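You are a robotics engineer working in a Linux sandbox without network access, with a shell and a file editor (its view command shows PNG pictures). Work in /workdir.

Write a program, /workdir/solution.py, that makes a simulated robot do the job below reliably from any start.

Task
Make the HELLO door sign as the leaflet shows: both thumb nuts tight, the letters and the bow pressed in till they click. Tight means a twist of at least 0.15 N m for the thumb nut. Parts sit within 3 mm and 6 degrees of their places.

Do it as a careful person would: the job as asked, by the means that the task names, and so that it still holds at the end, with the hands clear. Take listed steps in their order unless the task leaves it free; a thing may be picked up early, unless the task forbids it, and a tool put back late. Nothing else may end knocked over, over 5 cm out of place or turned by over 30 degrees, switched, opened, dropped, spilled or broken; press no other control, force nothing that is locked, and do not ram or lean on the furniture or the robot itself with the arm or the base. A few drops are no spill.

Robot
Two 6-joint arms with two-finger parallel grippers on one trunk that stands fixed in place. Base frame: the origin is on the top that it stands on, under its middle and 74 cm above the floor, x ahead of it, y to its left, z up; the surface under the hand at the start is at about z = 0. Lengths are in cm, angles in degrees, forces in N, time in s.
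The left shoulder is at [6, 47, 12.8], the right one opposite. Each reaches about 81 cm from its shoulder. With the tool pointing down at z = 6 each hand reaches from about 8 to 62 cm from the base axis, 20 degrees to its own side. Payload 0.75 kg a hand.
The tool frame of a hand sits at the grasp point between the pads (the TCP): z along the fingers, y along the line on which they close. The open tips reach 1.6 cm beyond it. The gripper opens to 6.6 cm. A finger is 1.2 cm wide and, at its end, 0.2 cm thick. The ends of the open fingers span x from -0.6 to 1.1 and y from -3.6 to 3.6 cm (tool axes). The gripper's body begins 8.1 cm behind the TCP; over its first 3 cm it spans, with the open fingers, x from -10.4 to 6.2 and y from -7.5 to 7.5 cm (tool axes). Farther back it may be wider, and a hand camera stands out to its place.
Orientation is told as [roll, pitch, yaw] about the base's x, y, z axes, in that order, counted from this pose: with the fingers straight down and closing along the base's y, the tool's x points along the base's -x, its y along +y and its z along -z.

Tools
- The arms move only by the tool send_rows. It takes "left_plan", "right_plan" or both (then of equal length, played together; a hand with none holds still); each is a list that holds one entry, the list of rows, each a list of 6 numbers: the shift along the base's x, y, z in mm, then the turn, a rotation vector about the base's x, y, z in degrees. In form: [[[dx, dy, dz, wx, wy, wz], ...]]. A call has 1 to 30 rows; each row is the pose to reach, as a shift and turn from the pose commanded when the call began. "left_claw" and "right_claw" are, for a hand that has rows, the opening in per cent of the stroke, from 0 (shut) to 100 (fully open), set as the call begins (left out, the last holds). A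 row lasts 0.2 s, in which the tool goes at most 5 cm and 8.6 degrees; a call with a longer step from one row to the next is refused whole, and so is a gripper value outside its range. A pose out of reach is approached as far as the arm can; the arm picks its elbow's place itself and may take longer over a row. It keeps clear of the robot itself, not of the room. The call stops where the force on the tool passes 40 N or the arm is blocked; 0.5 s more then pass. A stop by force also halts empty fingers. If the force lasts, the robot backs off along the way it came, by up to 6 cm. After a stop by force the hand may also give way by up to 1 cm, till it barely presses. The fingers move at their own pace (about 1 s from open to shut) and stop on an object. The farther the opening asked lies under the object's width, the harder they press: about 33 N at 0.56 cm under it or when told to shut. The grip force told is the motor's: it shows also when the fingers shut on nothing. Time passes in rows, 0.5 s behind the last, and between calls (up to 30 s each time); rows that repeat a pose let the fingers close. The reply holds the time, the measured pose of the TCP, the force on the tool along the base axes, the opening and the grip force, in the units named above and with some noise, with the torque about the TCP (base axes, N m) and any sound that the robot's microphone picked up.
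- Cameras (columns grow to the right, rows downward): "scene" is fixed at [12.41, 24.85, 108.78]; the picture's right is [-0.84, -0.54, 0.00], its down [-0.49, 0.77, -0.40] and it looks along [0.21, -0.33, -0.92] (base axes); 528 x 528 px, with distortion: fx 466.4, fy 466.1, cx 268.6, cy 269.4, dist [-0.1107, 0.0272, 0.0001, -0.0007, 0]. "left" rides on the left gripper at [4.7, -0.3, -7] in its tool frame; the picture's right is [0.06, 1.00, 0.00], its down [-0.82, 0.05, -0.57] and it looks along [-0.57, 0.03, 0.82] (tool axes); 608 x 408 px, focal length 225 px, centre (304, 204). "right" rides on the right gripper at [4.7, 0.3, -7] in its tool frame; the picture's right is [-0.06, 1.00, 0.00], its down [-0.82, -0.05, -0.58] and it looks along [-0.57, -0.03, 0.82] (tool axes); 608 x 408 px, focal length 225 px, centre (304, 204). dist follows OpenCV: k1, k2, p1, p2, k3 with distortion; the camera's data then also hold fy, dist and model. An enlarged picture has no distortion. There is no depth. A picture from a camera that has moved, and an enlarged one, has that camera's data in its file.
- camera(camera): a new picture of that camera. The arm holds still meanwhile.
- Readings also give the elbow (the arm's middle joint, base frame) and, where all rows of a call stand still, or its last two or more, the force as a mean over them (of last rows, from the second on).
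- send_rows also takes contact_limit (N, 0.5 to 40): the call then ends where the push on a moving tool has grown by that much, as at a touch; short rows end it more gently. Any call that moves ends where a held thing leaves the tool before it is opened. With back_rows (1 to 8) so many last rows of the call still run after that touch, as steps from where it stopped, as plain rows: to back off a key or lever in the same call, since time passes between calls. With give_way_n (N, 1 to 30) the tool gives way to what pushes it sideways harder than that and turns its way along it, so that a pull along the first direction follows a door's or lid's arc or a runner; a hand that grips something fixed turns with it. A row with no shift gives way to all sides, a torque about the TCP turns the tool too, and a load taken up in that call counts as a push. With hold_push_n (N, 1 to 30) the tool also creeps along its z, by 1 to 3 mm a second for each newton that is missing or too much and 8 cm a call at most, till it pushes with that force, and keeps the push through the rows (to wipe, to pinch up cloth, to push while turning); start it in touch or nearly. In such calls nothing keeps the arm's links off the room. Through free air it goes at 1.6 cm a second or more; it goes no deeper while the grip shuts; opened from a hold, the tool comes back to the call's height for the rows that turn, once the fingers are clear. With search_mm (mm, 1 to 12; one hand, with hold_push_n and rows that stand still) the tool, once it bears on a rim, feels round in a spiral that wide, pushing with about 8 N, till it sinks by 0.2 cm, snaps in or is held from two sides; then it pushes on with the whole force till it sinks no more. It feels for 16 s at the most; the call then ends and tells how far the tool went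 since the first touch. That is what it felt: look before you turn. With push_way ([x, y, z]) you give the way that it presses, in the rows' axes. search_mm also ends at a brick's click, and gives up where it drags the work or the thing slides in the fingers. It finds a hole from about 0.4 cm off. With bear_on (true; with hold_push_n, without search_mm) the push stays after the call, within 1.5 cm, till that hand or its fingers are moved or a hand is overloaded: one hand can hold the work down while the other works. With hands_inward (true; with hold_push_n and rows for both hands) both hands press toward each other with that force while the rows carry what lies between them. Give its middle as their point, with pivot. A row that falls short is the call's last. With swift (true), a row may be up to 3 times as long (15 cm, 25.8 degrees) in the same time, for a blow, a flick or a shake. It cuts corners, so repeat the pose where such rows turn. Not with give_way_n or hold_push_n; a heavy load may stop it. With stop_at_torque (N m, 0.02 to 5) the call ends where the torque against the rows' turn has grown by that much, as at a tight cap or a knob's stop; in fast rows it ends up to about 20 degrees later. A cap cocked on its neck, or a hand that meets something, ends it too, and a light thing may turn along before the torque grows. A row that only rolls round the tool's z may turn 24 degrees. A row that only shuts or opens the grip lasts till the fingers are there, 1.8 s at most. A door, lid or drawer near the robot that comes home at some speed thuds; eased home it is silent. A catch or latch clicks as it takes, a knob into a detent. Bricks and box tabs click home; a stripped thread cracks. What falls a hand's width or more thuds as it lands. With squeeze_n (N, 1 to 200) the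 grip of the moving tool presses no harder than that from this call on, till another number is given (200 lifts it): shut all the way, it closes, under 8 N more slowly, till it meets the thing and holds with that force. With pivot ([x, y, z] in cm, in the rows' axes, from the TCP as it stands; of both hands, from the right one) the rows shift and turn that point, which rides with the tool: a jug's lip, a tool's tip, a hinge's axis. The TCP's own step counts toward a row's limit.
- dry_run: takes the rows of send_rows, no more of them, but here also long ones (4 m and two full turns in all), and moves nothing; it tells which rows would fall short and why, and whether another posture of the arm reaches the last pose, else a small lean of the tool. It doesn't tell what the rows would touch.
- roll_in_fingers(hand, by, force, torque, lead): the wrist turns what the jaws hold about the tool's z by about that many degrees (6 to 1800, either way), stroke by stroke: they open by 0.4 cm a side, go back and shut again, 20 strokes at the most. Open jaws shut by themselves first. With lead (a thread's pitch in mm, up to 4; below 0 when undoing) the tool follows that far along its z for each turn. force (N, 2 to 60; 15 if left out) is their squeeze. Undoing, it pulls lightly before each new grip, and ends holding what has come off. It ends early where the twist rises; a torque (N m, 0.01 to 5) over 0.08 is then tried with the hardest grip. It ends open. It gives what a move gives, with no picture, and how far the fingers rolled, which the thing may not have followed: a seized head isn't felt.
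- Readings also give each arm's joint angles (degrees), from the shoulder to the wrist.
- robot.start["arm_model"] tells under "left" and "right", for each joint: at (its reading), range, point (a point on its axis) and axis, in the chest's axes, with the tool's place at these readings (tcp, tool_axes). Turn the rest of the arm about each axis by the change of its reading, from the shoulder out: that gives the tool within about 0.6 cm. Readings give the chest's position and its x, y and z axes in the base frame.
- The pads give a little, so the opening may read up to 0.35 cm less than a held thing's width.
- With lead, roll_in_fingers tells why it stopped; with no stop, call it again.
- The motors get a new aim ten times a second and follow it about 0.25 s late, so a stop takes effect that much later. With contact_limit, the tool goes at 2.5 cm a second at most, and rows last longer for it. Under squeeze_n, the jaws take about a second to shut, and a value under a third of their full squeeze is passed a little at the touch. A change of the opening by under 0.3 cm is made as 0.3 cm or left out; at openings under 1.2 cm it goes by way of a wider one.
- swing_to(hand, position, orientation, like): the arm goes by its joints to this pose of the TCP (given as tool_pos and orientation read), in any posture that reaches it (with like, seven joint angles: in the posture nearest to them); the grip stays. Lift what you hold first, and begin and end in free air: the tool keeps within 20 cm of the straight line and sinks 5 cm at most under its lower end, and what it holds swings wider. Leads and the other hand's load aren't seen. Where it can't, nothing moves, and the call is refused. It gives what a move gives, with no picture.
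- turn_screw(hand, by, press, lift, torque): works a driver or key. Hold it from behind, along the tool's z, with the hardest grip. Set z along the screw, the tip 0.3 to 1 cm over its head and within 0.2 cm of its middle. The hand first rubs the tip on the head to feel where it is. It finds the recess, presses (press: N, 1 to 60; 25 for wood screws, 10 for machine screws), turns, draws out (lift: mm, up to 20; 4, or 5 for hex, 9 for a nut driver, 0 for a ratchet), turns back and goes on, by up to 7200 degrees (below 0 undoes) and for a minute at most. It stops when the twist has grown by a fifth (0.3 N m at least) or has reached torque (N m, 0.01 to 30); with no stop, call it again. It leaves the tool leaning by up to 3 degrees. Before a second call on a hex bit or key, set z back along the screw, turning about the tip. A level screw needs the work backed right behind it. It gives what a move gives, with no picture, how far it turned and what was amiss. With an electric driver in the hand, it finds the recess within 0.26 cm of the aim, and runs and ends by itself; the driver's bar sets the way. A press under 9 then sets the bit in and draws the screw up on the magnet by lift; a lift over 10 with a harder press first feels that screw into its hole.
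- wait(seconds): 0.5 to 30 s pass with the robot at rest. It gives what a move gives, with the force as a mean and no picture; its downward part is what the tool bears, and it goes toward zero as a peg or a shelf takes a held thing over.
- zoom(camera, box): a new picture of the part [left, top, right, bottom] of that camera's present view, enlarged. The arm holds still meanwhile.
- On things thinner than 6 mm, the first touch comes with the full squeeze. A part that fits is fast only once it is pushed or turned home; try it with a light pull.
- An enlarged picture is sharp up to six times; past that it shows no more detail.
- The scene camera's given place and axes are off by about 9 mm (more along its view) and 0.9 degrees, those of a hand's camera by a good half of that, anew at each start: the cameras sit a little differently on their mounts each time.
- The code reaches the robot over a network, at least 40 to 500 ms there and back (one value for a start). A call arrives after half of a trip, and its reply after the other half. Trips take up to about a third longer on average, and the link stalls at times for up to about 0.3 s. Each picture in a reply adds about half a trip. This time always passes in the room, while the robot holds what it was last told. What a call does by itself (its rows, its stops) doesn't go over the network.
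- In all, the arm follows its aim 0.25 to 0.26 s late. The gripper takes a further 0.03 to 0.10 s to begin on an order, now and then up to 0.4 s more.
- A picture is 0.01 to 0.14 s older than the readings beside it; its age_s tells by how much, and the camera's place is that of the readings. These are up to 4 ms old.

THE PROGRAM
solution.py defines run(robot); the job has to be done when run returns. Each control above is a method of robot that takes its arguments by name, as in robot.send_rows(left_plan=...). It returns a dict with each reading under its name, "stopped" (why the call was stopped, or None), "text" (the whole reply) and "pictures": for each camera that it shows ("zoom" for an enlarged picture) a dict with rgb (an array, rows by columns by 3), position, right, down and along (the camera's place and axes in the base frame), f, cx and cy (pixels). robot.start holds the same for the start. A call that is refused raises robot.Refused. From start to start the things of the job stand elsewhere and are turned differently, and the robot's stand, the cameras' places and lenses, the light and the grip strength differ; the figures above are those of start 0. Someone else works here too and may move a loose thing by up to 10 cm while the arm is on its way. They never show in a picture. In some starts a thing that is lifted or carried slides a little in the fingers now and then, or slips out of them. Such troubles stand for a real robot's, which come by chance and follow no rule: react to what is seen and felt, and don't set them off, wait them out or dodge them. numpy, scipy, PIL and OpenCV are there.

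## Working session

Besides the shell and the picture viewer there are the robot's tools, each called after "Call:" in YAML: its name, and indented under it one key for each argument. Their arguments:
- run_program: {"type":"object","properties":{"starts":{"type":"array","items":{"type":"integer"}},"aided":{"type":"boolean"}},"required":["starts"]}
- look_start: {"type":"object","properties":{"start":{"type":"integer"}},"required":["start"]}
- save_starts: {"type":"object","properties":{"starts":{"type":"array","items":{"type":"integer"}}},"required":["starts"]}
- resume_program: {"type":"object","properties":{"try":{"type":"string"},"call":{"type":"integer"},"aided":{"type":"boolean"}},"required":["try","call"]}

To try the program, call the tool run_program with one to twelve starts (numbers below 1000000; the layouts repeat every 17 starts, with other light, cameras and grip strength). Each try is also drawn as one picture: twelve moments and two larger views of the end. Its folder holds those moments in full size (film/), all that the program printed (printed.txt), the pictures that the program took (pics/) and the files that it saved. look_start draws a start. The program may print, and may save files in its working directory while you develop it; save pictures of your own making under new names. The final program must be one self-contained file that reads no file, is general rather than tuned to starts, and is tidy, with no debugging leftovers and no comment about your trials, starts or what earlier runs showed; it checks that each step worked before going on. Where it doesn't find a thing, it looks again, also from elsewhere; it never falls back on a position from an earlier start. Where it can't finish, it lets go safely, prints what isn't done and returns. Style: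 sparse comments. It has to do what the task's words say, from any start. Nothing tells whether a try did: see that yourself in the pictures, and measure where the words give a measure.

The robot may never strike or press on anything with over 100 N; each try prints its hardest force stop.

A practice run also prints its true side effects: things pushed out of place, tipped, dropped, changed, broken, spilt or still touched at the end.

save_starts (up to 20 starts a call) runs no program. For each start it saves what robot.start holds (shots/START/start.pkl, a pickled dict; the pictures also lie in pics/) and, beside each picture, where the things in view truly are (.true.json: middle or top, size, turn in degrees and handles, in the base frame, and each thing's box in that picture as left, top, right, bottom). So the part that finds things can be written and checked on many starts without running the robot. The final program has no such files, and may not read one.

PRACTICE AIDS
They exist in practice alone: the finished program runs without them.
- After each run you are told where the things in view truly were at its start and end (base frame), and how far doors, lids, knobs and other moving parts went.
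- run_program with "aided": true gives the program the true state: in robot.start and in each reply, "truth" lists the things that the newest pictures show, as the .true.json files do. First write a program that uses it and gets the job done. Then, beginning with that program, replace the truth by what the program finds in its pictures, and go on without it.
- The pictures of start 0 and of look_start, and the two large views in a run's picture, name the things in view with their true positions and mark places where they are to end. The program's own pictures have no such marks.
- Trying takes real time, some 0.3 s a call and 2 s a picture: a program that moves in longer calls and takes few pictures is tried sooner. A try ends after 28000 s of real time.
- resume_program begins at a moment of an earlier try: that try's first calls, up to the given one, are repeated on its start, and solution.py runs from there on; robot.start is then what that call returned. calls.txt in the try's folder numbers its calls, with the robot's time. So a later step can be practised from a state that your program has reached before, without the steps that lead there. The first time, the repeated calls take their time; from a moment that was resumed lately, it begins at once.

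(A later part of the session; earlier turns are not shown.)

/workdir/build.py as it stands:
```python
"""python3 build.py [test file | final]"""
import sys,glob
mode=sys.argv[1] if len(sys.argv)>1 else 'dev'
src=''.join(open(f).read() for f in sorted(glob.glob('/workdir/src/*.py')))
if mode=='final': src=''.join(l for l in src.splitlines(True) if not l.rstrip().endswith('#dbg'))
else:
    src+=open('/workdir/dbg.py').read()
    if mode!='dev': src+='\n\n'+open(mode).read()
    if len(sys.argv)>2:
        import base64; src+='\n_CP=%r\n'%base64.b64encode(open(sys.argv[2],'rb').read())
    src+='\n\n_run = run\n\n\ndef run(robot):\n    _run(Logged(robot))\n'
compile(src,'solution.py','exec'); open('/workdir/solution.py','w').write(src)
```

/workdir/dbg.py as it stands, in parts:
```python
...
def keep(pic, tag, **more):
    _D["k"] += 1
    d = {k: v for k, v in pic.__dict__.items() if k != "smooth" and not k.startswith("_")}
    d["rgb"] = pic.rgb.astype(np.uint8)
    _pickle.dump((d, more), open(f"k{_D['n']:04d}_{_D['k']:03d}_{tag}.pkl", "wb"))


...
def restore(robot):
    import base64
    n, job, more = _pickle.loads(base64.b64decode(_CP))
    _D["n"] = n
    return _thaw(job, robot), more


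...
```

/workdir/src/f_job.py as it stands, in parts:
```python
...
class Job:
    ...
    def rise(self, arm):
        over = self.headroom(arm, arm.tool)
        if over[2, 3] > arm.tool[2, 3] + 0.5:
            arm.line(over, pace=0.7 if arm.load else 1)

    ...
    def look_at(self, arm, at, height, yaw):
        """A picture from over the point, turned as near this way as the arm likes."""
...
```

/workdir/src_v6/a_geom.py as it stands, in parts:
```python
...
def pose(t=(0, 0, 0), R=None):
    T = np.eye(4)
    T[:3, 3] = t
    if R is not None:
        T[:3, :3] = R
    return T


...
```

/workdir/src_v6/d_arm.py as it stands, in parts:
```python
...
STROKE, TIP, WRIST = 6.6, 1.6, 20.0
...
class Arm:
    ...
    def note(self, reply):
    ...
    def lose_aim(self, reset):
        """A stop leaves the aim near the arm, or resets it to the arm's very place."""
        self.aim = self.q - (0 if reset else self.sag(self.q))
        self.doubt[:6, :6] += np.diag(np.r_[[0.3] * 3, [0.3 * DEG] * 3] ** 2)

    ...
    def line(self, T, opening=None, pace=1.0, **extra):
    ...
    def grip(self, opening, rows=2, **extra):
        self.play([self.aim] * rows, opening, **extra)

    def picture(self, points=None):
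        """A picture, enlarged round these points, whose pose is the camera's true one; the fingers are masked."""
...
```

View /workdir/m.png

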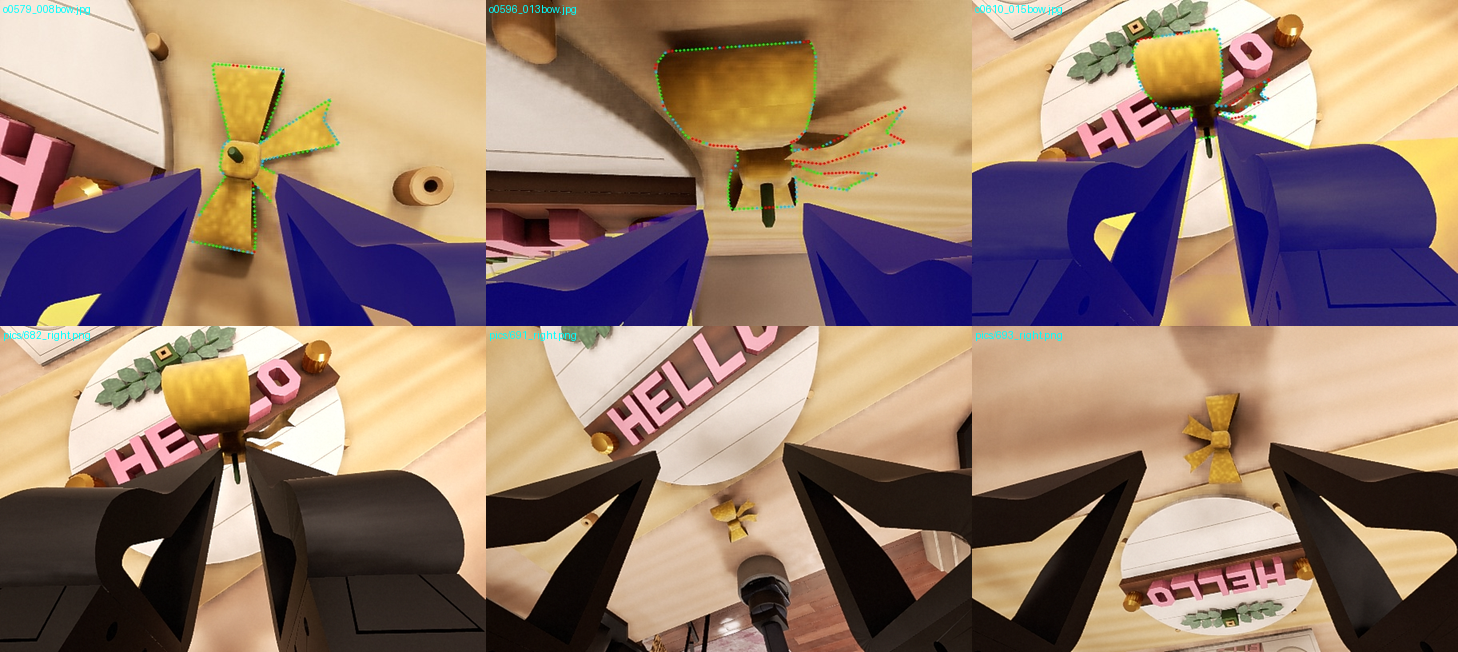

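```bash
cd /workdir && grep -n " 129[0-9]\.\| 130[0-3]\." runs/036_start56/calls.txt; cat > x17.py <<'EOF'
def run(robot):
    j, more = restore(robot)
    a = j.right
    a.note(robot.start); a.lose_aim(False)
    a.grip(STROKE, rows=6)
    keep(a.picture(), "rel")
    for k in range(3):
        a.line(a.tool @ pose(-Z * 2.8), pace=0.4, free=False)
        keep(a.picture(), "rel")
    j.rise(a)
    keep(j.look_at(a, np.array([24, -5, 3.0]), 14, 0), "rel")
EOF
python3 build.py x17.py runs/035_start56/cp_step9.pkl
```

```text
620:620 1290.6 s send_rows
621:621 1292.4 s send_rows
622:622 1292.7 s camera
623:623 1294.6 s send_rows
624:624 1296.8 s send_rows
625:625 1298.5 s send_rows
626:626 1300.2 s send_rows
627:627 1302.2 s send_rows
```

```bash
cd /workdir && ls && wc -l src/*.py && cat x17.py && cat build.py
```

```text
an1.py
an10.py
an11.py
an12.py
an2.py
an3.py
an4.py
an5.py
an6.py
an7.py
an8.py
an9.py
build.py
dbg.py
dev.py
devj.py
devv.py
dry.png
ed.py
exp_lib.py
exp_log.py
g_bore.py
g_bow.py
g_bow0.py
g_col.py
g_det.py
g_dry.py
g_dry2.py
g_dry3.py
g_dry4.py
g_edge.py
g_edge2.py
g_edge3.py
g_edge4.py
g_enter.py
g_finger.py
g_flip.py
g_flip2.py
g_k.py
g_leaf.py
g_leaf2.py
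g_plank.py
g_rest.py
g_round.py
g_side.py
g_side2.py
g_side3.py
g_squash.py
g_sr.py
g_t1.py
g_t2.py
g_t3.py
g_t4.py
g_t5.py
g_tip.py
good_026.py
good_029.py
ident.py
m.png
mont.py
p1.py
p2.py
pics
runs
shots
solution.py
src
src_v2
src_v3
src_v4
src_v5
src_v6
start0
summ.py
t1.py
v
x1.py
x10.py
x11.py
x12.py
x13.py
x14.py
x15.py
x16.py
x17.py
x2.py
x3.py
x4.py
x5.py
x6.py
x7.py
x8.py
x9.py
x_resume.py
   79 src/a_geom.py
  285 src/b_vision.py
  159 src/c_shapes.py
  373 src/d_arm.py
  207 src/e_find.py
  110 src/e_grasp.py
  724 src/f_job.py
 1937 total
def run(robot):
    j, more = restore(robot)
    a = j.right
    a.note(robot.start); a.lose_aim(False)
    a.grip(STROKE, rows=6)
    keep(a.picture(), "rel")
    for k in range(3):
        a.line(a.tool @ pose(-Z * 2.8), pace=0.4, free=False)
        keep(a.picture(), "rel")
    j.rise(a)
    keep(j.look_at(a, np.array([24, -5, 3.0]), 14, 0), "rel")
"""python3 build.py [test file | final]"""
import sys,glob
mode=sys.argv[1] if len(sys.argv)>1 else 'dev'
src=''.join(open(f).read() for f in sorted(glob.glob('/workdir/src/*.py')))
if mode=='final': src=''.join(l for l in src.splitlines(True) if not l.rstrip().endswith('#dbg'))
else:
    src+=open('/workdir/dbg.py').read()
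    if mode!='dev': src+='\n\n'+open(mode).read()
    if len(sys.argv)>2:
        import base64; src+='\n_CP=%r\n'%base64.b64encode(open(sys.argv[2],'rb').read())
    src+='\n\n_run = run\n\n\ndef run(robot):\n    _run(Logged(robot))\n'
compile(src,'solution.py','exec'); open('/workdir/solution.py','w').write(src)
```

```bash
cd /workdir && cat src/f_job.py
```

```text
# ---------------------------------------------------------------- the job

SWEEP, SNUG = 160 * DEG, 0.17
NUT_CORE = HOLDS["nut"][0] - 0.35  # fingers that shut further than this have slid off the nut's middle
KINDS = {"right": [["nut"], list(LETTERS)], "left": [["plank"], ["leaf"], ["bow"]]}


def viewpoint(at, height, yaw):
    """A pose from which the camera has the point in the clear band beyond the fingers."""
    back = 4.7 - (height + 7) * np.tan(12 * DEG)
    return tool_down(np.array([at[0], at[1], at[2] + height]) + rot(Z * yaw) @ X * back, yaw)


def tight(twists):
    """Whether these readings (N m) leave well over 0.15 once the wrist's friction and their noise are taken off."""
    return any(twist > 0.28 for twist in twists) or sum(twist > 0.245 for twist in twists) > 1


def kin(name):
    return list(LETTERS) if name in GLYPHS else [name]


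class Goal:
    """Where a part may be set down; `fitted` is its name if that is its seat."""

    def __init__(self, T, fitted=None, cost=0.0):
        self.T, self.fitted, self.cost = T, fitted, cost


class Job:
    def __init__(self, robot):
        self.robot = robot
        self.left, self.right = Arm(robot, "left"), Arm(robot, "right")
        self.overview = Picture(robot.start["pictures"]["scene"])
        self.scene_fix = np.eye(4)
        self.round = None
        self.loose, self.placed, self.failed = [], [], []

    # ---- getting about

    def rest(self, arm):
        at = arm.shoulder * (1, 1, 0) + (28, 4 * np.sign(arm.shoulder[1]), 22)
        if norm(arm.tool[:3, 3] - at) > 3:
            self.rise(arm)
            arm.swing(tool_down(at, 0))

    def headroom(self, arm, T):
        """The pose, raised as far as the arm can till the hand and its load pass over all that lies about."""
        missing = max((7.3 if arm.load else 9.4) - arm.extent(T)[1], 0)
        return next((U for U in (raised(T, by) for by in np.linspace(missing, 0, 5)) if arm.solve(U) is not None), T)

    def rise(self, arm):
        over = self.headroom(arm, arm.tool)
        if over[2, 3] > arm.tool[2, 3] + 0.5:
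            arm.line(over, pace=0.7 if arm.load else 1)

    def travel(self, arm, T, opening=None):
        """Up, across and down; the other arm makes room first."""
        if arm.solve(T) is None:
            return False
        over, pace = self.headroom(arm, T), 0.7 if arm.load else 1
        self.rest(self.left if arm is self.right else self.right)
        self.rise(arm)
        return arm.swing(over, opening, pace) and (over[2, 3] < T[2, 3] + 0.01 or arm.line(T, pace=pace))

    def pose_cost(self, arm, T):
        """How awkward a pose is for the arm; infinite where it can't be taken."""
        along, up, height = apply(inv(self.round) @ T, BODY).T
        over_sign = (np.abs(along) < 18) & (np.abs(up - 3) < 11) & bool(self.placed)
        q = arm.solve(T) if np.all(height > 1.4 + 2.6 * over_sign) else None
        if q is None or arm.solve(T @ pose(-Z * 3), q) is None:
            return np.inf
        into_leaflet = np.minimum(up - 17.5 - 0.5 * height, 27 - np.abs(along)).max()
        stretch = norm(apply(T, -Z * WRIST) - arm.shoulder)
        return (max(into_leaflet, 0) ** 2 / 2 + 6 * max(16.3 - arm.from_foot(q), 0) ** 2 + max(stretch - 55, 0) ** 2 / 4
                + max(abs(q[5]) / DEG - 150, 0) / 10 + (lean(T) / (25 * DEG)) ** 2)

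    # ---- the round

    def scene(self, at=None, size=None):
        if at is None:
            pic = Picture(self.robot.camera(camera="scene")["pictures"]["scene"])
        else:
            frame = self.overview.box_round(level_ring(circle(size, 12) + at[:2], ROUND_TOP))
            pic = Picture(self.robot.zoom(camera="scene", box=frame)["pictures"]["zoom"])
        pic.pose = self.scene_fix @ pic.given
        return pic

    def survey(self, in_the_way=None):
        """Finds the round with the scene camera, which from then on is taken to be right about it."""
        if in_the_way:
            self.rest(in_the_way)
        for _ in range(3):
            found = find_round(self.scene())
            pic = self.scene(found.T[:3, 3], 19)
            found = turn_round(pic, found.T, self.round, self.placed)
            log("survey", round(found.share, 2), found.T[:3, 3], heading(found.T) / DEG)  #dbg
            if found.share > 0.5:
                middle = pic.on_level(pic.project(found.T[:3, 3]), ROUND_TOP)
                self.overview.pose = pose(middle - found.T[:3, 3]) @ self.scene_fix @ self.overview.given
                self.scene_fix = pose(middle - found.T[:3, 3]) @ self.scene_fix
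                return self.move_round(flat(*middle, heading(found.T)))
            self.rest(self.left)
            self.rest(self.right)
        raise Trouble("the round is not to be seen")

    def move_round(self, T):
        for part in self.placed:
            part.T = T @ inv(self.round) @ part.T
        self.round = T

    def calibrate(self, arm):
        """Learns where the camera sits and how the readings err, from pictures of the fingers and the round."""
        inward = unit((self.round[:3, 3] - arm.shoulder) * (1, 1, 0))
        reach = min(norm((self.round[:3, 3] - arm.shoulder)[:2]), 53)
        at = arm.shoulder * (1, 1, 0) + inward * reach + Z * 13
        out = np.arctan2(inward[1], inward[0])
        for back in (4, 9, 14):
            self.travel(arm, tool_down(at - inward * back, out), 2.6)
            narrow = arm.picture()
            arm.grip(STROKE)
            share = arm.calibrate_mount([arm.picture(), narrow])
            log(arm.side, "mount", round(share, 2), gap(arm.nominal_mount, arm.mount))  #dbg
            if share > 0.6:
                break
        for turned, aside in ((0, 0), (70, 8), (-70, -8), (35, -4), (-35, 4)):
            if len(arm.sightings) == 3:
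                break
            if turned:
                arm.swing(tool_down(at - inward * 2 + np.cross(Z, inward) * aside, out + turned * DEG))
            pic = arm.picture()
            sights = [Sight(pic, shape) for shape in (DISC, STUDS, PEG)]
            sd = [2, 2, 1, 0.08, 0.08, 0.08]
            tries = [self.round] + slide(sights[:1], self.round, 4, np.array([-8, -4, 0, 4, 8]) * DEG, 2)
            found = max((fit(sights, fit(sights[:1], T, sd, (30, 20, 12, 6), self.round).T, sd, (6, 3, 3), self.round)
                         for T in tries), key=lambda f: f.share)
            log(arm.side, "round", round(found.share, 2), found.count, G6(self.round, found.T), found.sd[3:] / DEG)  #dbg
            show(sights, found.T)  #dbg
            if found.share > 0.6:
                arm.calibrate_joints(pic, found.T, self.round)
        log(arm.side, "offsets", arm.offsets / DEG, arm.shift)  #dbg
        if not arm.sightings:
            raise Trouble(f"the {arm.side} hand's camera doesn't show the round")

    def covers(self):
        return [(SLAB if p.name == "plank" else p.shape, p.T) for p in self.placed]

    def sign(self, pic, covers, T):
        """What the picture would show of the round at this pose, and of the plank on it."""
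        fixed = [(shape, T @ inv(self.round) @ U) for shape, U in self.covers()]
        return ([Sight(pic, shape, covers + fixed) for shape in (DISC, STUDS, PEG)]
                + [Sight(pic, p.shape, covers + fixed[1:], inv(self.round) @ p.T) for p in self.placed[:1]])

    def see_round(self, pic, covers):
        """Follows the round, which lies loose, and what is fixed on it. Tells whether it was seen."""
        def follow(T):
            for _ in range(4):
                found = fit(self.sign(pic, covers, T), T, [0.4, 0.4, 0.1, 0.003, 0.003, 0.025], (14, 8, 4, 3))
                if norm(gap(T, found.T)[:2]) < 0.1:
                    break
                T = flat(*found.T[:2, 3], self.round[2, 3], heading(found.T))
            return found

        found = follow(self.round)
        if found.share < 0.85 or found.sd[:2].max() > 0.1:
            rough = [Sight(pic, DISC, covers)] + self.sign(pic, covers, self.round)[2:]
            tries = slide(rough, self.round, 3, np.arange(-9, 10, 3) * DEG, 3)
            found = max([found] + [follow(T) for T in tries], key=lambda f: f.share)
        show(self.sign(pic, covers, found.T), found.T, "round")  #dbg
        log("round", round(found.share, 2), found.count, G6(self.round, found.T), found.sd / ([1] * 3 + [DEG] * 3))  #dbg
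        seen = found.share > 0.7 and found.count > 50 and found.sd[:2].max() < 0.1
        if seen:
            self.move_round(flat(*found.T[:3, 3], heading(found.T)))
        return seen

    def see_sign(self, pic, goal, covers, whole=False):
        """The shift that brings the goal to where the picture shows the plank, or the whole sign."""
        sights = [Sight(pic, SHAPES["plank"], covers + self.covers()[1:], inv(goal) @ self.placed[0].T)]
        if whole:
            sights += [Sight(pic, DISC, covers + self.covers(), inv(goal) @ self.round)]
            sights += [Sight(pic, p.shape, covers, inv(goal) @ p.T) for p in self.placed if p.name in GLYPHS]
        reach = int(pic.f / 50) + 4
        found = fit(sights, goal, [0.15, 0.15, 0.1, 0.002, 0.002, 0.01], (reach, reach // 2 + 1, 4, 3), spacing=3)
        show(sights, found.T, "sign")  #dbg
        log("sign", round(found.share, 2), found.count, G6(goal, found.T), found.sd / ([1] * 3 + [DEG] * 3))  #dbg
        return flat(*found.T[:3, 3], heading(found.T)) @ inv(goal) if found.share > 0.5 else np.eye(4)

    def see_mouth(self, name, goal, pic, covers):
        """The goal, set right by what an enlarged picture shows of the stud or the peg."""
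        if name == "nut":
            sights = [Sight(pic, STUD_END, covers, pose(-Z * PLANK_TOP))]
        else:
            sights = [Sight(pic, shape, covers, inv(goal) @ self.round) for shape in PEG_CLOSE[name]]
        reach = int(pic.f / 50) + 4
        found = fit(sights, goal, [0.15, 0.15, 0.03, 0.002, 0.002, 0.002], (reach, reach // 2 + 1, 4, 3), spacing=3)
        show(sights, found.T, "mouth")  #dbg
        log("mouth", round(found.share, 2), found.count, G6(goal, found.T), found.sd / ([1] * 3 + [DEG] * 3))  #dbg
        return flat(*found.T[:3, 3], heading(goal)) if found.share > 0.5 else goal

    # ---- the loose parts

    def ground(self, point):
        """The height at which a loose part would lie there. None behind the round, where the leaflet shows printed ones."""
        along, up, _ = apply(inv(self.round), point)
        if np.hypot(along, up) < ROUND_RADIUS:
            under = [p for p in self.placed if p.name in ("plank", *GLYPHS) and outside(p.shape, p.T, [point])[0, :2].max() < 0.5]
            return max((p.T[2, 3] + p.shape.a[:, 2].max() for p in under), default=ROUND_TOP)
        if -30 < up < (20.5 if abs(along) < 22 else 32) and abs(along) < 62:
            return BOARD_TOP

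    def notice(self, pic, names, at, span, least=0.72):
        for part in search(pic, names, at, span, self.ground):
            self.remember(part, least)

    def remember(self, part, least):
        names = kin(part.name)
        if part.score > least and all(norm(part.middle - p.middle) > 2 for p in self.placed if p.name in names):
            same = [p for p in self.known(names) if norm((p.middle - part.middle)[:2]) < LYING[p.name][0]]
            if all(part.score > p.score for p in same):
                self.loose = [p for p in self.loose if p not in same] + [part]

    def known(self, names):
        """The loose parts of these names: first those on the round, where they are in the way, and the clearest."""
        on_round = lambda p: norm((p.middle - self.round[:3, 3])[:2]) < ROUND_RADIUS
        return sorted((p for p in self.loose if p.name in names), key=lambda p: -p.score - 0.3 * on_round(p))

    def look_round(self, name):
        """Looks for parts with the scene camera, then with the hands' cameras, until this one is found."""
        likely = self.right if kin(name) in KINDS["right"] else self.left
        kinds = KINDS[likely.side]
        for arm in (likely, self.left if likely is self.right else self.right):
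            side = 1 if arm is self.right else -1
            self.rest(arm)
            at = apply(self.round, (31 * side, 0, 0))
            pic = self.scene(at, 25)
            for kind in kinds:
                self.notice(pic, kind, at, 26)
            for along, up in ((38, 0), (25, 0), (45, -12), (45, 12), (25, 14), (25, -14), (8, 0), (8, -16), (0, 8)):
                if self.known([name]):
                    log("known", [(p.name, round(p.score, 2), p.middle.round(1)) for p in self.loose])  #dbg
                    return
                at = apply(self.round, (along * side, up, 0))
                if self.travel(arm, viewpoint(at, 25, side * np.pi / 2), STROKE):
                    pic = arm.picture()
                    keep(pic, "look", name=name, at=at)  #dbg
                    for kind in kinds:
                        self.notice(pic, kind, at, 24)
        if not self.known([name]):
            raise Trouble(f"no {name} is to be seen")

    def look_at(self, arm, at, height, yaw):
        """A picture from over the point, turned as near this way as the arm likes."""
        views = []
        for turned in np.array([0, 30, -30, 60, -60, 90, -90, 130, -130, 180]) * DEG:
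            T = pose(rot(Z * (yaw + turned)) @ X * -1.5) @ viewpoint(at, height, yaw + turned) @ turn(Y * 10 * DEG)
            views.append((self.pose_cost(arm, T) + 2 * abs(turned), T))
        cost, T = min(views, key=lambda view: view[0])
        if cost == np.inf:
            out = (at - arm.shoulder) * (1, 1, 0)
            T = viewpoint(arm.shoulder * (1, 1, 0) + unit(out) * min(norm(out), 50), height + 3, np.arctan2(out[1], out[0]))
        self.travel(arm, T, STROKE)
        return arm.picture()

    def inspect(self, arm, part, G):
        """Looks at a part from over it. Returns what lies there now, and the picture."""
        half = LYING[part.name][0]
        pic = self.look_at(arm, part.middle, 9 + 0.6 * half, heading(part.T @ G @ pose(R=DOWN)))
        self.loose.remove(part)
        self.notice(pic, kin(part.name), part.middle, 13, 0.66)
        self.remember(refit(pic, part, 1.2), 0.45 if part.on_edge else 0.66)
        keep(pic, "inspect", part=(part.name, part.T))  #dbg
        near = [p for p in self.known([part.name]) if norm(p.middle - part.middle) < half + 1]
        log("inspect", part.name, part.middle, [(p.name, round(p.score, 2), p.middle, round(lean(p.T) / DEG)) for p in near])  #dbg
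        if near and part.name in ("nut", "bow"):
            near[0].T = (self.nut_stance if part.name == "nut" else self.bow_stance)(arm, near[0])
        return (near[0] if near else None), pic

    def bow_stance(self, arm, bow):
        """The bow's pose by an enlarged picture, which shows whether its pin is down or up."""
        pic = arm.picture(apply(bow.T, FRAME["bow"] * 1.25))
        fits = [fit_close(pic, "bow", T, [0.3, 0.3, 0.3, 0.1, 0.1, 0.05]) for T in (bow.T, turned_over("bow", bow.T))]
< truncated lines 284-416 >
..., found.T))  #dbg
        if found.share < 0.45:
            part.score -= 0.2
            return False
        T = part.T = found.T
        if T[2, 2] > np.cos(3 * DEG):
            T = pose(part.middle, align(T[:3, 2], Z) @ T[:3, :3]) @ pose(-part.shape.middle)
        arm.settle(T @ G @ pose(-Z * 2), 0.15, 2)
        if not (arm.line(T @ G, pace=0.5) and arm.settle(T @ G, 0.13, 5)):
            log("blocked", G6(T @ G, arm.tool))  #dbg
            self.let_go(arm, name)
            return False
        log("at grasp", G6(T @ G, arm.tool))  #dbg
        held = squared(name, inv(arm.tool) @ T)
        arm.grip(0, rows=7, squeeze_n=200)
        log("gripped", arm.opening, G6(T @ G, arm.tool))  #dbg
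        if not fills(name, held, arm.opening):
            self.let_go(arm, name)
            return False
        self.loose.remove(part)
        self.failed.pop()
        arm.load, arm.held = name, held
        arm.line(raised(arm.tool, 3.5), pace=0.6)
        return True

    def in_hand(self, arm, pic):
        """Measures where the load sits in the fingers now. Tells whether it shows there."""
        name = arm.load
        sd = [0.2, 0.05, 0.2, 0.01, 0.03, 0.02] if name == "bow" else [0.2, 0.2, 0.2, 0.04, 0.04, 0.04]
        found = fit_close(pic, name, pic.tool @ arm.held, sd, form=squash(name, pic.opening))
        log("in hand", name, round(found.share, 2), found.count, G6(arm.held, inv(pic.tool) @ found.T), found.sd[3:] / DEG)  #dbg
        if found.share > 0.55:
            arm.held = inv(pic.tool) @ found.T
        return found.share > 0.55

    def stage(self, arm, stages):
        """Lays the load down on the round."""
        T = self.best_goal(arm, stages, arm.held)[0] @ inv(arm.held)
        self.travel(arm, self.headroom(arm, T))
        pic = arm.picture()
        self.in_hand(arm, pic)
        goal, cost = self.best_goal(arm, stages, arm.held)
        if cost < np.inf:
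            T = goal @ inv(arm.held)
            arm.swing(self.headroom(arm, T), pace=0.7)
        arm.line(raised(T, 0.6), pace=0.5)
        arm.line(raised(T, -0.1), pace=0.3, free=False)
        log("staged", G6(T, arm.tool))  #dbg
        self.loose.append(Part(arm.load, arm.carried, 0.99))
        self.let_go(arm, arm.load)
        if lean(self.loose[-1].T) > 45 * DEG:
            arm.line(arm.tool @ pose(-Z * 4.5), pace=0.4, free=False)

    def let_go(self, arm, name):
        arm.unload()
        arm.grip(max(open_for(name), arm.opening), rows=4)
        arm.line(arm.tool @ pose(-Z * 4), pace=0.6, free=False)

    # ---- fitting

    def enter(self, arm, name, seat):
        """Brings the load into the mouth of its seat. Returns its goal, or None."""
        mouth, within, half, _, clear = ENTRY[name]
        twin = inv(seat()) @ self.best_goal(arm, [Goal(seat() @ S, name) for S in twins(name)], arm.held)[0]
        load = lambda: [(SLAB if name == "plank" else SHAPES[name], arm.carried @ squash(name, arm.opening))]
        surveyed = False
        for attempt in range(6):
            view = self.beside(name, seat() @ twin @ inv(arm.held))
            if attempt:
                arm.line(raised(arm.tool, max(view[2, 3] - arm.tool[2, 3], 0)), pace=0.4, free=False)
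            near = norm(gap(arm.tool, view)[:3]) < 5 and attempt
            if not (arm.swing(view, pace=0.7) if near else self.travel(arm, view)):
                continue
            wide = close = arm.picture()
            surveyed = not (self.see_round(wide, load()) or surveyed)
            if surveyed:
                self.survey(arm)
                continue
            goal = seat() @ twin
            if name != "plank":
                close = arm.picture(np.r_[apply(arm.carried, FRAME[name]), apply(goal, level_ring(box(3.2, 3.2), mouth / 2))])
            keep(close, "enter", held=arm.held, goal=goal, name=name)  #dbg
            if not self.in_hand(arm, close) or self.best_goal(arm, [Goal(goal, name)], arm.held)[1] > 35:
                break
            if name in GLYPHS:
                self.placed[0].T = self.see_sign(wide, goal, load()) @ self.placed[0].T
                goal = seat() @ twin
            elif name != "plank":
                goal = self.see_mouth(name, goal, close, load())
                before = self.see_sign(wide, goal, load(), True)
                arm.line(raised(goal @ inv(arm.held), clear - 0.3))
            if name != "plank":
                arm.line_up(raised(goal, mouth), 4 * within, half)
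                close = arm.picture(apply(goal, FRAME[name] * ((2, 1.3, 1) if name in GLYPHS else (1.2, 1.2, 2))))
                if not self.in_hand(arm, close):
                    continue
                moved = self.see_sign(close, goal, load()) if name in GLYPHS else self.see_sign(arm.picture(), goal, load(), True) @ inv(before)
                log("HOVER", name, G6(goal, moved @ goal))  #dbg
                goal = moved @ goal
            astray = within * np.sqrt(max(attempt - 1, 0)) * rot(Z * 2.4 * attempt) @ X
            if arm.line_up(raised(goal @ pose(astray), mouth), within, half) and self.sink(arm, goal[2, 3] + mouth):
                log("ENTERED", name, attempt, G6(goal, arm.carried))  #dbg
                return goal

    def sink(self, arm, rim):
        """Lowers the load onto the rim of its seat, and feels for the way in if it stays there. Tells whether it went in."""
        ways = [lambda: arm.lower(rim - 0.6), lambda: arm.lower(rim - 1.0)]
        for way in ways + ([] if arm.load in ("plank", "nut") else [arm.feel]):
            way()
            depth = rim - arm.carried[2, 3]
            log("PECK", arm.load, round(depth, 2), arm.carried[:2, 3], arm.force)  #dbg
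            if depth > (0.05 if arm.load == "nut" else 0.22):
                return True
        # a nut that won't come up again has caught on its stud
        return arm.load == "nut" and arm.lower(rim + 1.3) and arm.carried[2, 3] < rim + 0.65

    def slide_down(self, arm, goal):
        """Lets a load that has entered down to its seat, or as far as it goes freely, and leaves it there."""
        for _ in range(3):
            height = arm.carried[2, 3] - goal[2, 3]
            if height < 0.15:
                break
            arm.line(raised(arm.tool, -height - 0.3), pace=0.25, free=False)
        log("down", G6(goal, arm.carried), arm.force)  #dbg
        self.let_go(arm, arm.load)

    def seated(self, arm, name, goal):
        """The part's pose, if a picture shows it in its seat."""
        expected = raised(goal, 0.4 * (name == "nut"))
        pic = arm.picture(apply(expected, FRAME[name] * 1.25) if name in FRAME else None)
        found = fit_close(pic, name, expected, [0.3, 0.3, 0.4, 0.03, 0.03, 0.03])
        miss = gap(goal, found.T)
        log("seated?", name, round(found.share, 2), found.count, G6(goal, found.T))  #dbg
        keep(pic, "seated", goal=goal, name=name)  #dbg
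        if found.share > 0.55 and norm(miss[:2]) < (0.8 if name == "nut" else 0.45) and -0.3 < miss[2] < PROUD[name]:
            if lean(found.T) < (1.5 if name == "plank" else 8) * DEG:
                return found.T

    def lay(self, arm, name, goal):
        T = self.seated(arm, name, goal)
        if T is None:
            raise Slip
        return flat(*T[:2, 3], goal[2, 3], heading(T))

    def click(self, arm, name, goal):
        """Presses the part with the fingertips, harder and harder, till it is heard to snap in."""
        x, opening, top = PRESS[name]
        for _ in range(3):
            T = self.seated(arm, name, goal)
            if arm.snapped:
                return goal
            if T is None:
                break
            poses = [pose(apply(T, (x, 0, top)), (goal @ S)[:3, :3] @ DOWN) @ pose((-PAD[0], 0, -TIP)) for S in spins(2)]
            T = min(poses, key=lambda U: self.pose_cost(arm, U) + 2 * norm(gap(arm.tool, U)[3:]))
            arm.swing(raised(T, 1.5), opening)
            arm.settle(raised(T, 0.5), 0.12, 3)
            arm.lower(T[2, 3] - 0.6)
            for force in (14, 22, 30, 36, 44):
                if not arm.snapped:
                    arm.press(force)
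            log("SNAPPED", arm.snapped, G6(T, arm.tool))  #dbg
            arm.line(raised(arm.tool, 3), pace=0.6, free=False)
            arm.grip(open_for(name))
        if arm.snapped:
            return goal
        raise Slip

    def screw(self, arm, name, goal):
        """Runs a nut that sits on its stud down with the wrist, stroke by stroke, till it is tight."""
        twists, centred = [], True
        for _ in range(16):
            if not arm.load:
                T = self.seated(arm, name, goal)
                if T is None:
                    break
                goal = flat(*T[:2, 3], goal[2, 3], 0)
                if tight(twists):
                    if T[2, 3] < goal[2, 3] + 0.45:
                        self.let_go(arm, name)
                        return goal
                    twists = []
                # the wrist's axis runs along the pads' edge; for the last degrees their middle holds better
                inward = PAD[0] if twists else 0 if centred else 0.1
                T = tool_down(goal[:3, 3] + Z * (0.75 + TIP), heading(arm.tool @ pose(R=DOWN))) @ pose(-X * inward)
                if arm.tool[2, 3] > T[2, 3] + 1:
                    arm.swing(raised(T, 3), 4.4)
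                    arm.settle(raised(T, 2.2), 0.15, 2)
                arm.settle(T, 0.14, 3)
                arm.grip(0, rows=4, squeeze_n=26)
            arm.unload()
            arm.lower(arm.tool[2, 3] - 0.4)
            if twists or self.spin(arm):
                twists = self.tighten(arm, twists)
            centred = arm.opening > NUT_CORE
            log("stroke", tight(twists), centred)  #dbg
            arm.grip(4.4, rows=1)
            if not centred:
                arm.line(raised(arm.tool, 3), pace=0.6, free=False)
            if not tight(twists):
                arm.roll(-SWEEP, 24 * DEG)
        raise Slip

    def spin(self, arm):
        """Turns the nut till it resists or the wrist goes no further. Tells whether it resists."""
        while arm.aim[5] < SWEEP - 15 * DEG and arm.opening > NUT_CORE:
            if not arm.roll(min(arm.aim[5] + SWEEP + 2 * DEG, SWEEP), 8 * DEG, stop_at_torque=0.08) or arm.twist() > SNUG:
                return True
            arm.roll(arm.aim[5] - 2 * DEG, 8 * DEG)
        return False

    def tighten(self, arm, twists):
        """Turns on by small steps with the hardest grip. Returns all twists read, or none if the nut runs freely."""
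        for turns in range(10):
            if tight(twists) or arm.opening < NUT_CORE - 0.15 or arm.aim[5] > SWEEP + 8 * DEG:
                break
            arm.roll(arm.aim[5] + 5 * DEG, 3 * DEG, 0, squeeze_n=200)
            twist = arm.twist()
            arm.grip(None, rows=1)
            twists = twists + [(twist + arm.twist()) / 2]
            log("twist", round(twists[-1], 2), round(arm.q[5] / DEG), arm.opening)  #dbg
            if turns == 3 and max(twists[-4:]) < 0.13:
                twists = []
                break
        arm.roll(arm.q[5] - 0.3 * DEG, 8 * DEG)
        return twists

    def install(self, name, seat, finish):
        """Fetches a part and fits it; whenever it gets away, finds it again and goes on from there."""
        goal = None
        for _ in range(7):
            nearer = norm(seat()[:3, 3] - self.right.shoulder) - norm(seat()[:3, 3] - self.left.shoulder)
            arm = self.left if nearer > (0 if name == "nut" else 3) else self.right
            goals = [Goal(seat() @ S, name) for S in twins(name)]
            try:
                if goal is None:
                    self.fetch(arm, name, goals)
                    checkpoint(self, f"held{len(self.placed)}")  #dbg
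                    arm.snapped = False
                    goal = self.enter(arm, name, seat)
                    if goal is None:
                        self.stage(arm, self.stages(name, arm, goals))
                        continue
                    if name != "nut":
                        self.slide_down(arm, goal)
                return self.placed.append(Part(name, finish(arm, name, goal)))
            except Slip:
                log("SLIP", name)  #dbg
                goal = self.recover(name, seat, arm)
        raise Trouble(f"the {name} won't go into its place")

    def recover(self, name, seat, fitter):
        """Looks for a part that got away: in its seat, which is then returned, and under the hand that lost it."""
        arm = next((a for a in (self.left, self.right) if a.load), fitter)
        at = arm.tool[:3, 3]
        at[2] = self.ground(at) or BOARD_TOP
        self.let_go(arm, name)
        yaw, height = heading(arm.tool @ pose(R=DOWN)), 0.6 * LYING[name][0]
        if arm is fitter and norm((at - seat()[:3, 3])[:2]) < 6:
            for _ in range(2):
                if self.see_round(self.look_at(arm, seat()[:3, 3], 7 + height, yaw), [(SHAPES[name], seat())]):
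                    break
                self.survey(arm)
            if self.seated(arm, name, seat()) is not None:
                return seat()
        for turned in (0, np.pi / 2, -np.pi / 2):
            pic = self.look_at(arm, at, 12 + height, yaw + turned)
            keep(pic, "lost", name=name, at=at)  #dbg
            self.notice(pic, kin(name), at, 15, 0.66)
            if any(norm(p.middle - at) < 15 for p in self.known([name])):
                break

    def steps(self):
        on_round = lambda *at: lambda: self.round @ pose(at)
        pocket = lambda slot: lambda: self.placed[0].T @ pose(((slot - 2) * LETTER_PITCH, 0, PLANK_TOP - POCKET_DEPTH))
        return ([("plank", on_round(0, STUD_Y, 0), self.lay)]
                + [("nut", on_round(side * STUD_X, STUD_Y, PLANK_TOP), self.screw) for side in (1, -1)]
                + [(name, pocket(slot), self.click) for slot, name in enumerate("HELLO")]
                + [("leaf", on_round(0, PEG_Y, 0), self.lay), ("bow", on_round(0, PEG_Y, BOW_SEAT), self.click)])

    def build(self):
        self.survey()
        for arm in (self.right, self.left):
            self.calibrate(arm)
        for name, seat, finish in self.steps():
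            checkpoint(self, f"step{len(self.placed)}")  #dbg
            self.install(name, seat, finish)

    def leave(self):
        """Lays down whatever is still held, and takes the hands away."""
        for arm in (self.left, self.right):
            try:
                if arm.load:
                    arm.lower(self.ground(arm.tool[:3, 3]) or 0)
                    self.let_go(arm, arm.load)
            except Slip:
                arm.unload()
            self.rest(arm)


def run(robot):
    job = Job(robot)
    try:
        job.build()
        print("The sign is made.")
    except Exception as trouble:
        log(__import__("traceback").format_exc())  #dbg
        print(f"Stopped: {trouble}. Not fitted:", ", ".join(name for name, *_ in job.steps()[len(job.placed):]))
    job.leave()
```

```bash
cd /workdir && sed -n 280,420p src/f_job.py
```

```text
    def bow_stance(self, arm, bow):
        """The bow's pose by an enlarged picture, which shows whether its pin is down or up."""
        pic = arm.picture(apply(bow.T, FRAME["bow"] * 1.25))
        fits = [fit_close(pic, "bow", T, [0.3, 0.3, 0.3, 0.1, 0.1, 0.05]) for T in (bow.T, turned_over("bow", bow.T))]
        best = max(fits, key=lambda f: f.share)
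        log("stance", [(round(f.share, 2), f.T[:3, 2]) for f in fits])  #dbg
        return best.T if best.share > 0.6 else bow.T

    def nut_stance(self, arm, nut):
        """A nut's pose by enlarged pictures; the bore tells its ends apart."""
        base = pose(-nut.shape.middle)
        frame = nut.middle + 1.5 * apply(base, FRAME["nut"])
        pic = arm.picture(frame)
        upright = nut.T if nut.T[2, 2] > 0.7 else pose(nut.middle) @ base
        standing = fit_close(pic, "nut", upright, [0.3, 0.3, 0.3, 0.1, 0.1, 0.05])
        log("stance", round(standing.share, 2), G6(nut.T, standing.T))  #dbg
        if standing.share > 0.6 and shows_bore(pic, standing.T @ pose(Z * NUT_TOP)):
            out = nut.middle - arm.shoulder
            return turned_over("nut", flat(*standing.T[:3, 3], np.arctan2(out[1], out[0])))
        if standing.share > 0.75:
            return standing.T
        along = flat(*nut.middle, flute_heading(pic, nut.middle))
        rolled = fit_rolled(pic, [along @ S @ turn(Y * np.pi / 2) for S in spins(2)])
        log("rolled", round(rolled.share, 2), rolled.T[:3, 3], rolled.T[:3, 2])  #dbg
        if rolled.share < max(standing.share - 0.1, 0.48):
            return upright
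        ends = [rolled.T, rolled.T @ turn(Y * np.pi)]
        views = [tool_down(T[:3, 3] - 7 * T[:3, 2] + 8 * Z, np.arctan2(T[1, 2], T[0, 2])) for T in ends]
        near = int(np.argmin([self.pose_cost(arm, T) for T in views]))
        self.travel(arm, views[near])
        pic = arm.picture(frame)
        return ends[near if shows_bore(pic, fit_rolled(pic, [ends[near]]).T @ base) else 1 - near] @ base

    def topple(self, arm, bow):
        """Tips a bow that stands on its edge back onto its pin, by a push at its tails."""
        way = unit(-bow.T[:3, 2] * (1, 1, 0))
        tails = apply(bow.T, (0, -3, 2.4)) + Z * TIP
        T = min((tool_down(tails, np.arctan2(way[1], way[0]) + a) for a in (0, np.pi)), key=lambda U: self.pose_cost(arm, U))
        if self.travel(arm, pose(Z * 4 - way * 2.5) @ T, 3) and arm.settle(pose(-way * 2.5) @ T, 0.2):
            arm.line(pose(way * 4) @ T, pace=0.3, free=False)
            arm.line(raised(arm.tool, 4))

    # ---- fetching

    def plan(self, arm, part, goals):
        """The best grasp from which the arm can take the part to one of the goals, and its cost."""
        others = [(p.shape, p.T) for p in self.loose + self.placed if p is not part and norm(p.middle - part.middle) < 20]
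        others.append((BOARD, self.round))
        best = None, np.inf
        for G, cost in (grasps_from_below if part.overturned else grasps)(part.name):
            if cost >= best[1]:
                break
            T = part.T @ G
            cost += crowding(others, apply(T, finger_points(open_for(part.name))), 0.4)
            cost += sum(4 for U in self.failed if norm(gap(T, U) * (1, 1, 1, 8, 8, 8)) < 1)
            if cost < best[1]:
                cost += self.pose_cost(arm, T)
            if cost < best[1]:
                cost += self.best_goal(arm, goals, squared(part.name, inv(G)))[1]
            if cost < best[1]:
                best = G, cost
        return best

    def best_goal(self, arm, goals, held):
        """Of the goals, the pose best reached with the part held so, and its cost."""
        best = goals[0].T, np.inf
        for goal in goals:
            if goal.cost < best[1] and suits(goal.fitted, held):
                T = goal.T @ inv(held)
                cost = goal.cost + max(self.pose_cost(arm, U) for U in [T] + ([self.beside(goal.fitted, T)] if goal.fitted else []))
                best = min(best, (goal.T, cost), key=lambda b: b[1])
        return best

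    def beside(self, name, T):
        """Where the hand waits to see both the part and its seat, which it reaches at pose T."""
        (back, down), clear = ENTRY[name][3:]
        return pose(Z * clear - T[:3, 0] * back - self.round[:3, 1] * down) @ T

    def stages(self, name, taker, goals):
        """Ways to lay the part on the free half of the round, from where the taker can bring it to a goal."""
        between = apply(inv(self.round), (self.left.shoulder + self.right.shoulder) / 2 + X * 23)[0]
        room, up, turns, lying = STAGE[name]
        others, stages = [(p.shape, p.T) for p in self.loose if p.name != name], []
        for along in np.clip(between, -room, room) * np.array([1, 0.4]):
            for S in spins(turns)[:turns // len(twins(name))]:
                T = self.round @ pose((along, up, 0)) @ S @ lying
                cost = abs(along) / room + crowding(others, apply(T, SHAPES[name].a), 1)
                cost += min(self.plan(taker, Part(name, T), goals)[1], 30)
                stages += [Goal(T @ twin, cost=cost) for twin in twins(name)]
                if name == "nut":
                    stages += [Goal(T @ twin @ NUT_ROCKING, cost=cost + 12) for twin in twins(name)]
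        return sorted(stages, key=lambda goal: goal.cost)

    def tippings(self, name):
        """Ways to stand an overturned part on the free half of the round so that, let go, it falls onto another side."""
        shape, angles = SHAPES[name], OVERTURNED[name][1]
        tipped = [(S @ turn(Y * way * angle * DEG) @ pose(-shape.middle), 1.5 * (angle - angles[0]))
                  for angle in angles for way in (1, -1) for S in spins(12)]
        return [Goal(self.round @ pose((0, -9.5, -apply(T, shape.a)[:, 2].min())) @ T, cost=cost) for T, cost in tipped]

    def fetch(self, arm, name, goals):
        """Gets such a part into the hand, by way of the round if need be."""
        staged = False
        for _ in range(10):
            if not self.known([name]):
                self.look_round(name)
            known = self.known([name])[0]
            giver, aims = arm, goals
            G, cost = self.plan(arm, known, goals)
            if cost > (30 if staged else 9):
                aims = self.tippings(name) if known.overturned else self.stages(name, arm, goals)
                giver, (G, cost) = min(((a, self.plan(a, known, aims)) for a in (self.right, self.left)),
                                       key=lambda way: (way[1][1], norm(known.middle - way[0].shoulder)))
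            part, pic = self.inspect(giver, known, pose(R=DOWN) if G is None else G)
            if part and part.on_edge:
                self.topple(giver, part)
            elif part and part.overturned == known.overturned and self.pick(giver, part, aims, pic):
                if aims is goals:
                    return
                self.stage(giver, aims)
                staged = True
        raise Trouble(f"the {name} could not be picked up")

    def pick(self, arm, part, goals, first):
        """Takes the part up. Tells whether it is in the hand."""
        name = part.name
        G, cost = self.plan(arm, part, goals)
        if G is None:
            part.score -= 0.2
            return False
        self.failed.append(part.T @ G)
        if not arm.swing(part.T @ G @ pose(-Z * 3.2), open_for(name)):
            return False
        pic = arm.picture(apply(part.T, FRAME[name] * 1.25) if name in FRAME else None)
        found = fit_close(pic, name, part.T, [0.25, 0.25, 0.25, 0.07, 0.07, 0.05], [Sight(first, part.shape)] if name != "nut" else [])
        log("pre-grasp", name, round(cost, 1), round(found.share, 2), G6(part.T, found.T), round(lean(found.T) / DEG, 1), apply(found.T, part.shape.middle)[2], rotvec(G @ pose(R=DOWN)) / DEG)  #dbg
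        keep(pic, "pre", part=(name, found.T))  #dbg
        if found.share < 0.45:
            part.score -= 0.2
            return False
        T = part.T = found.T
```

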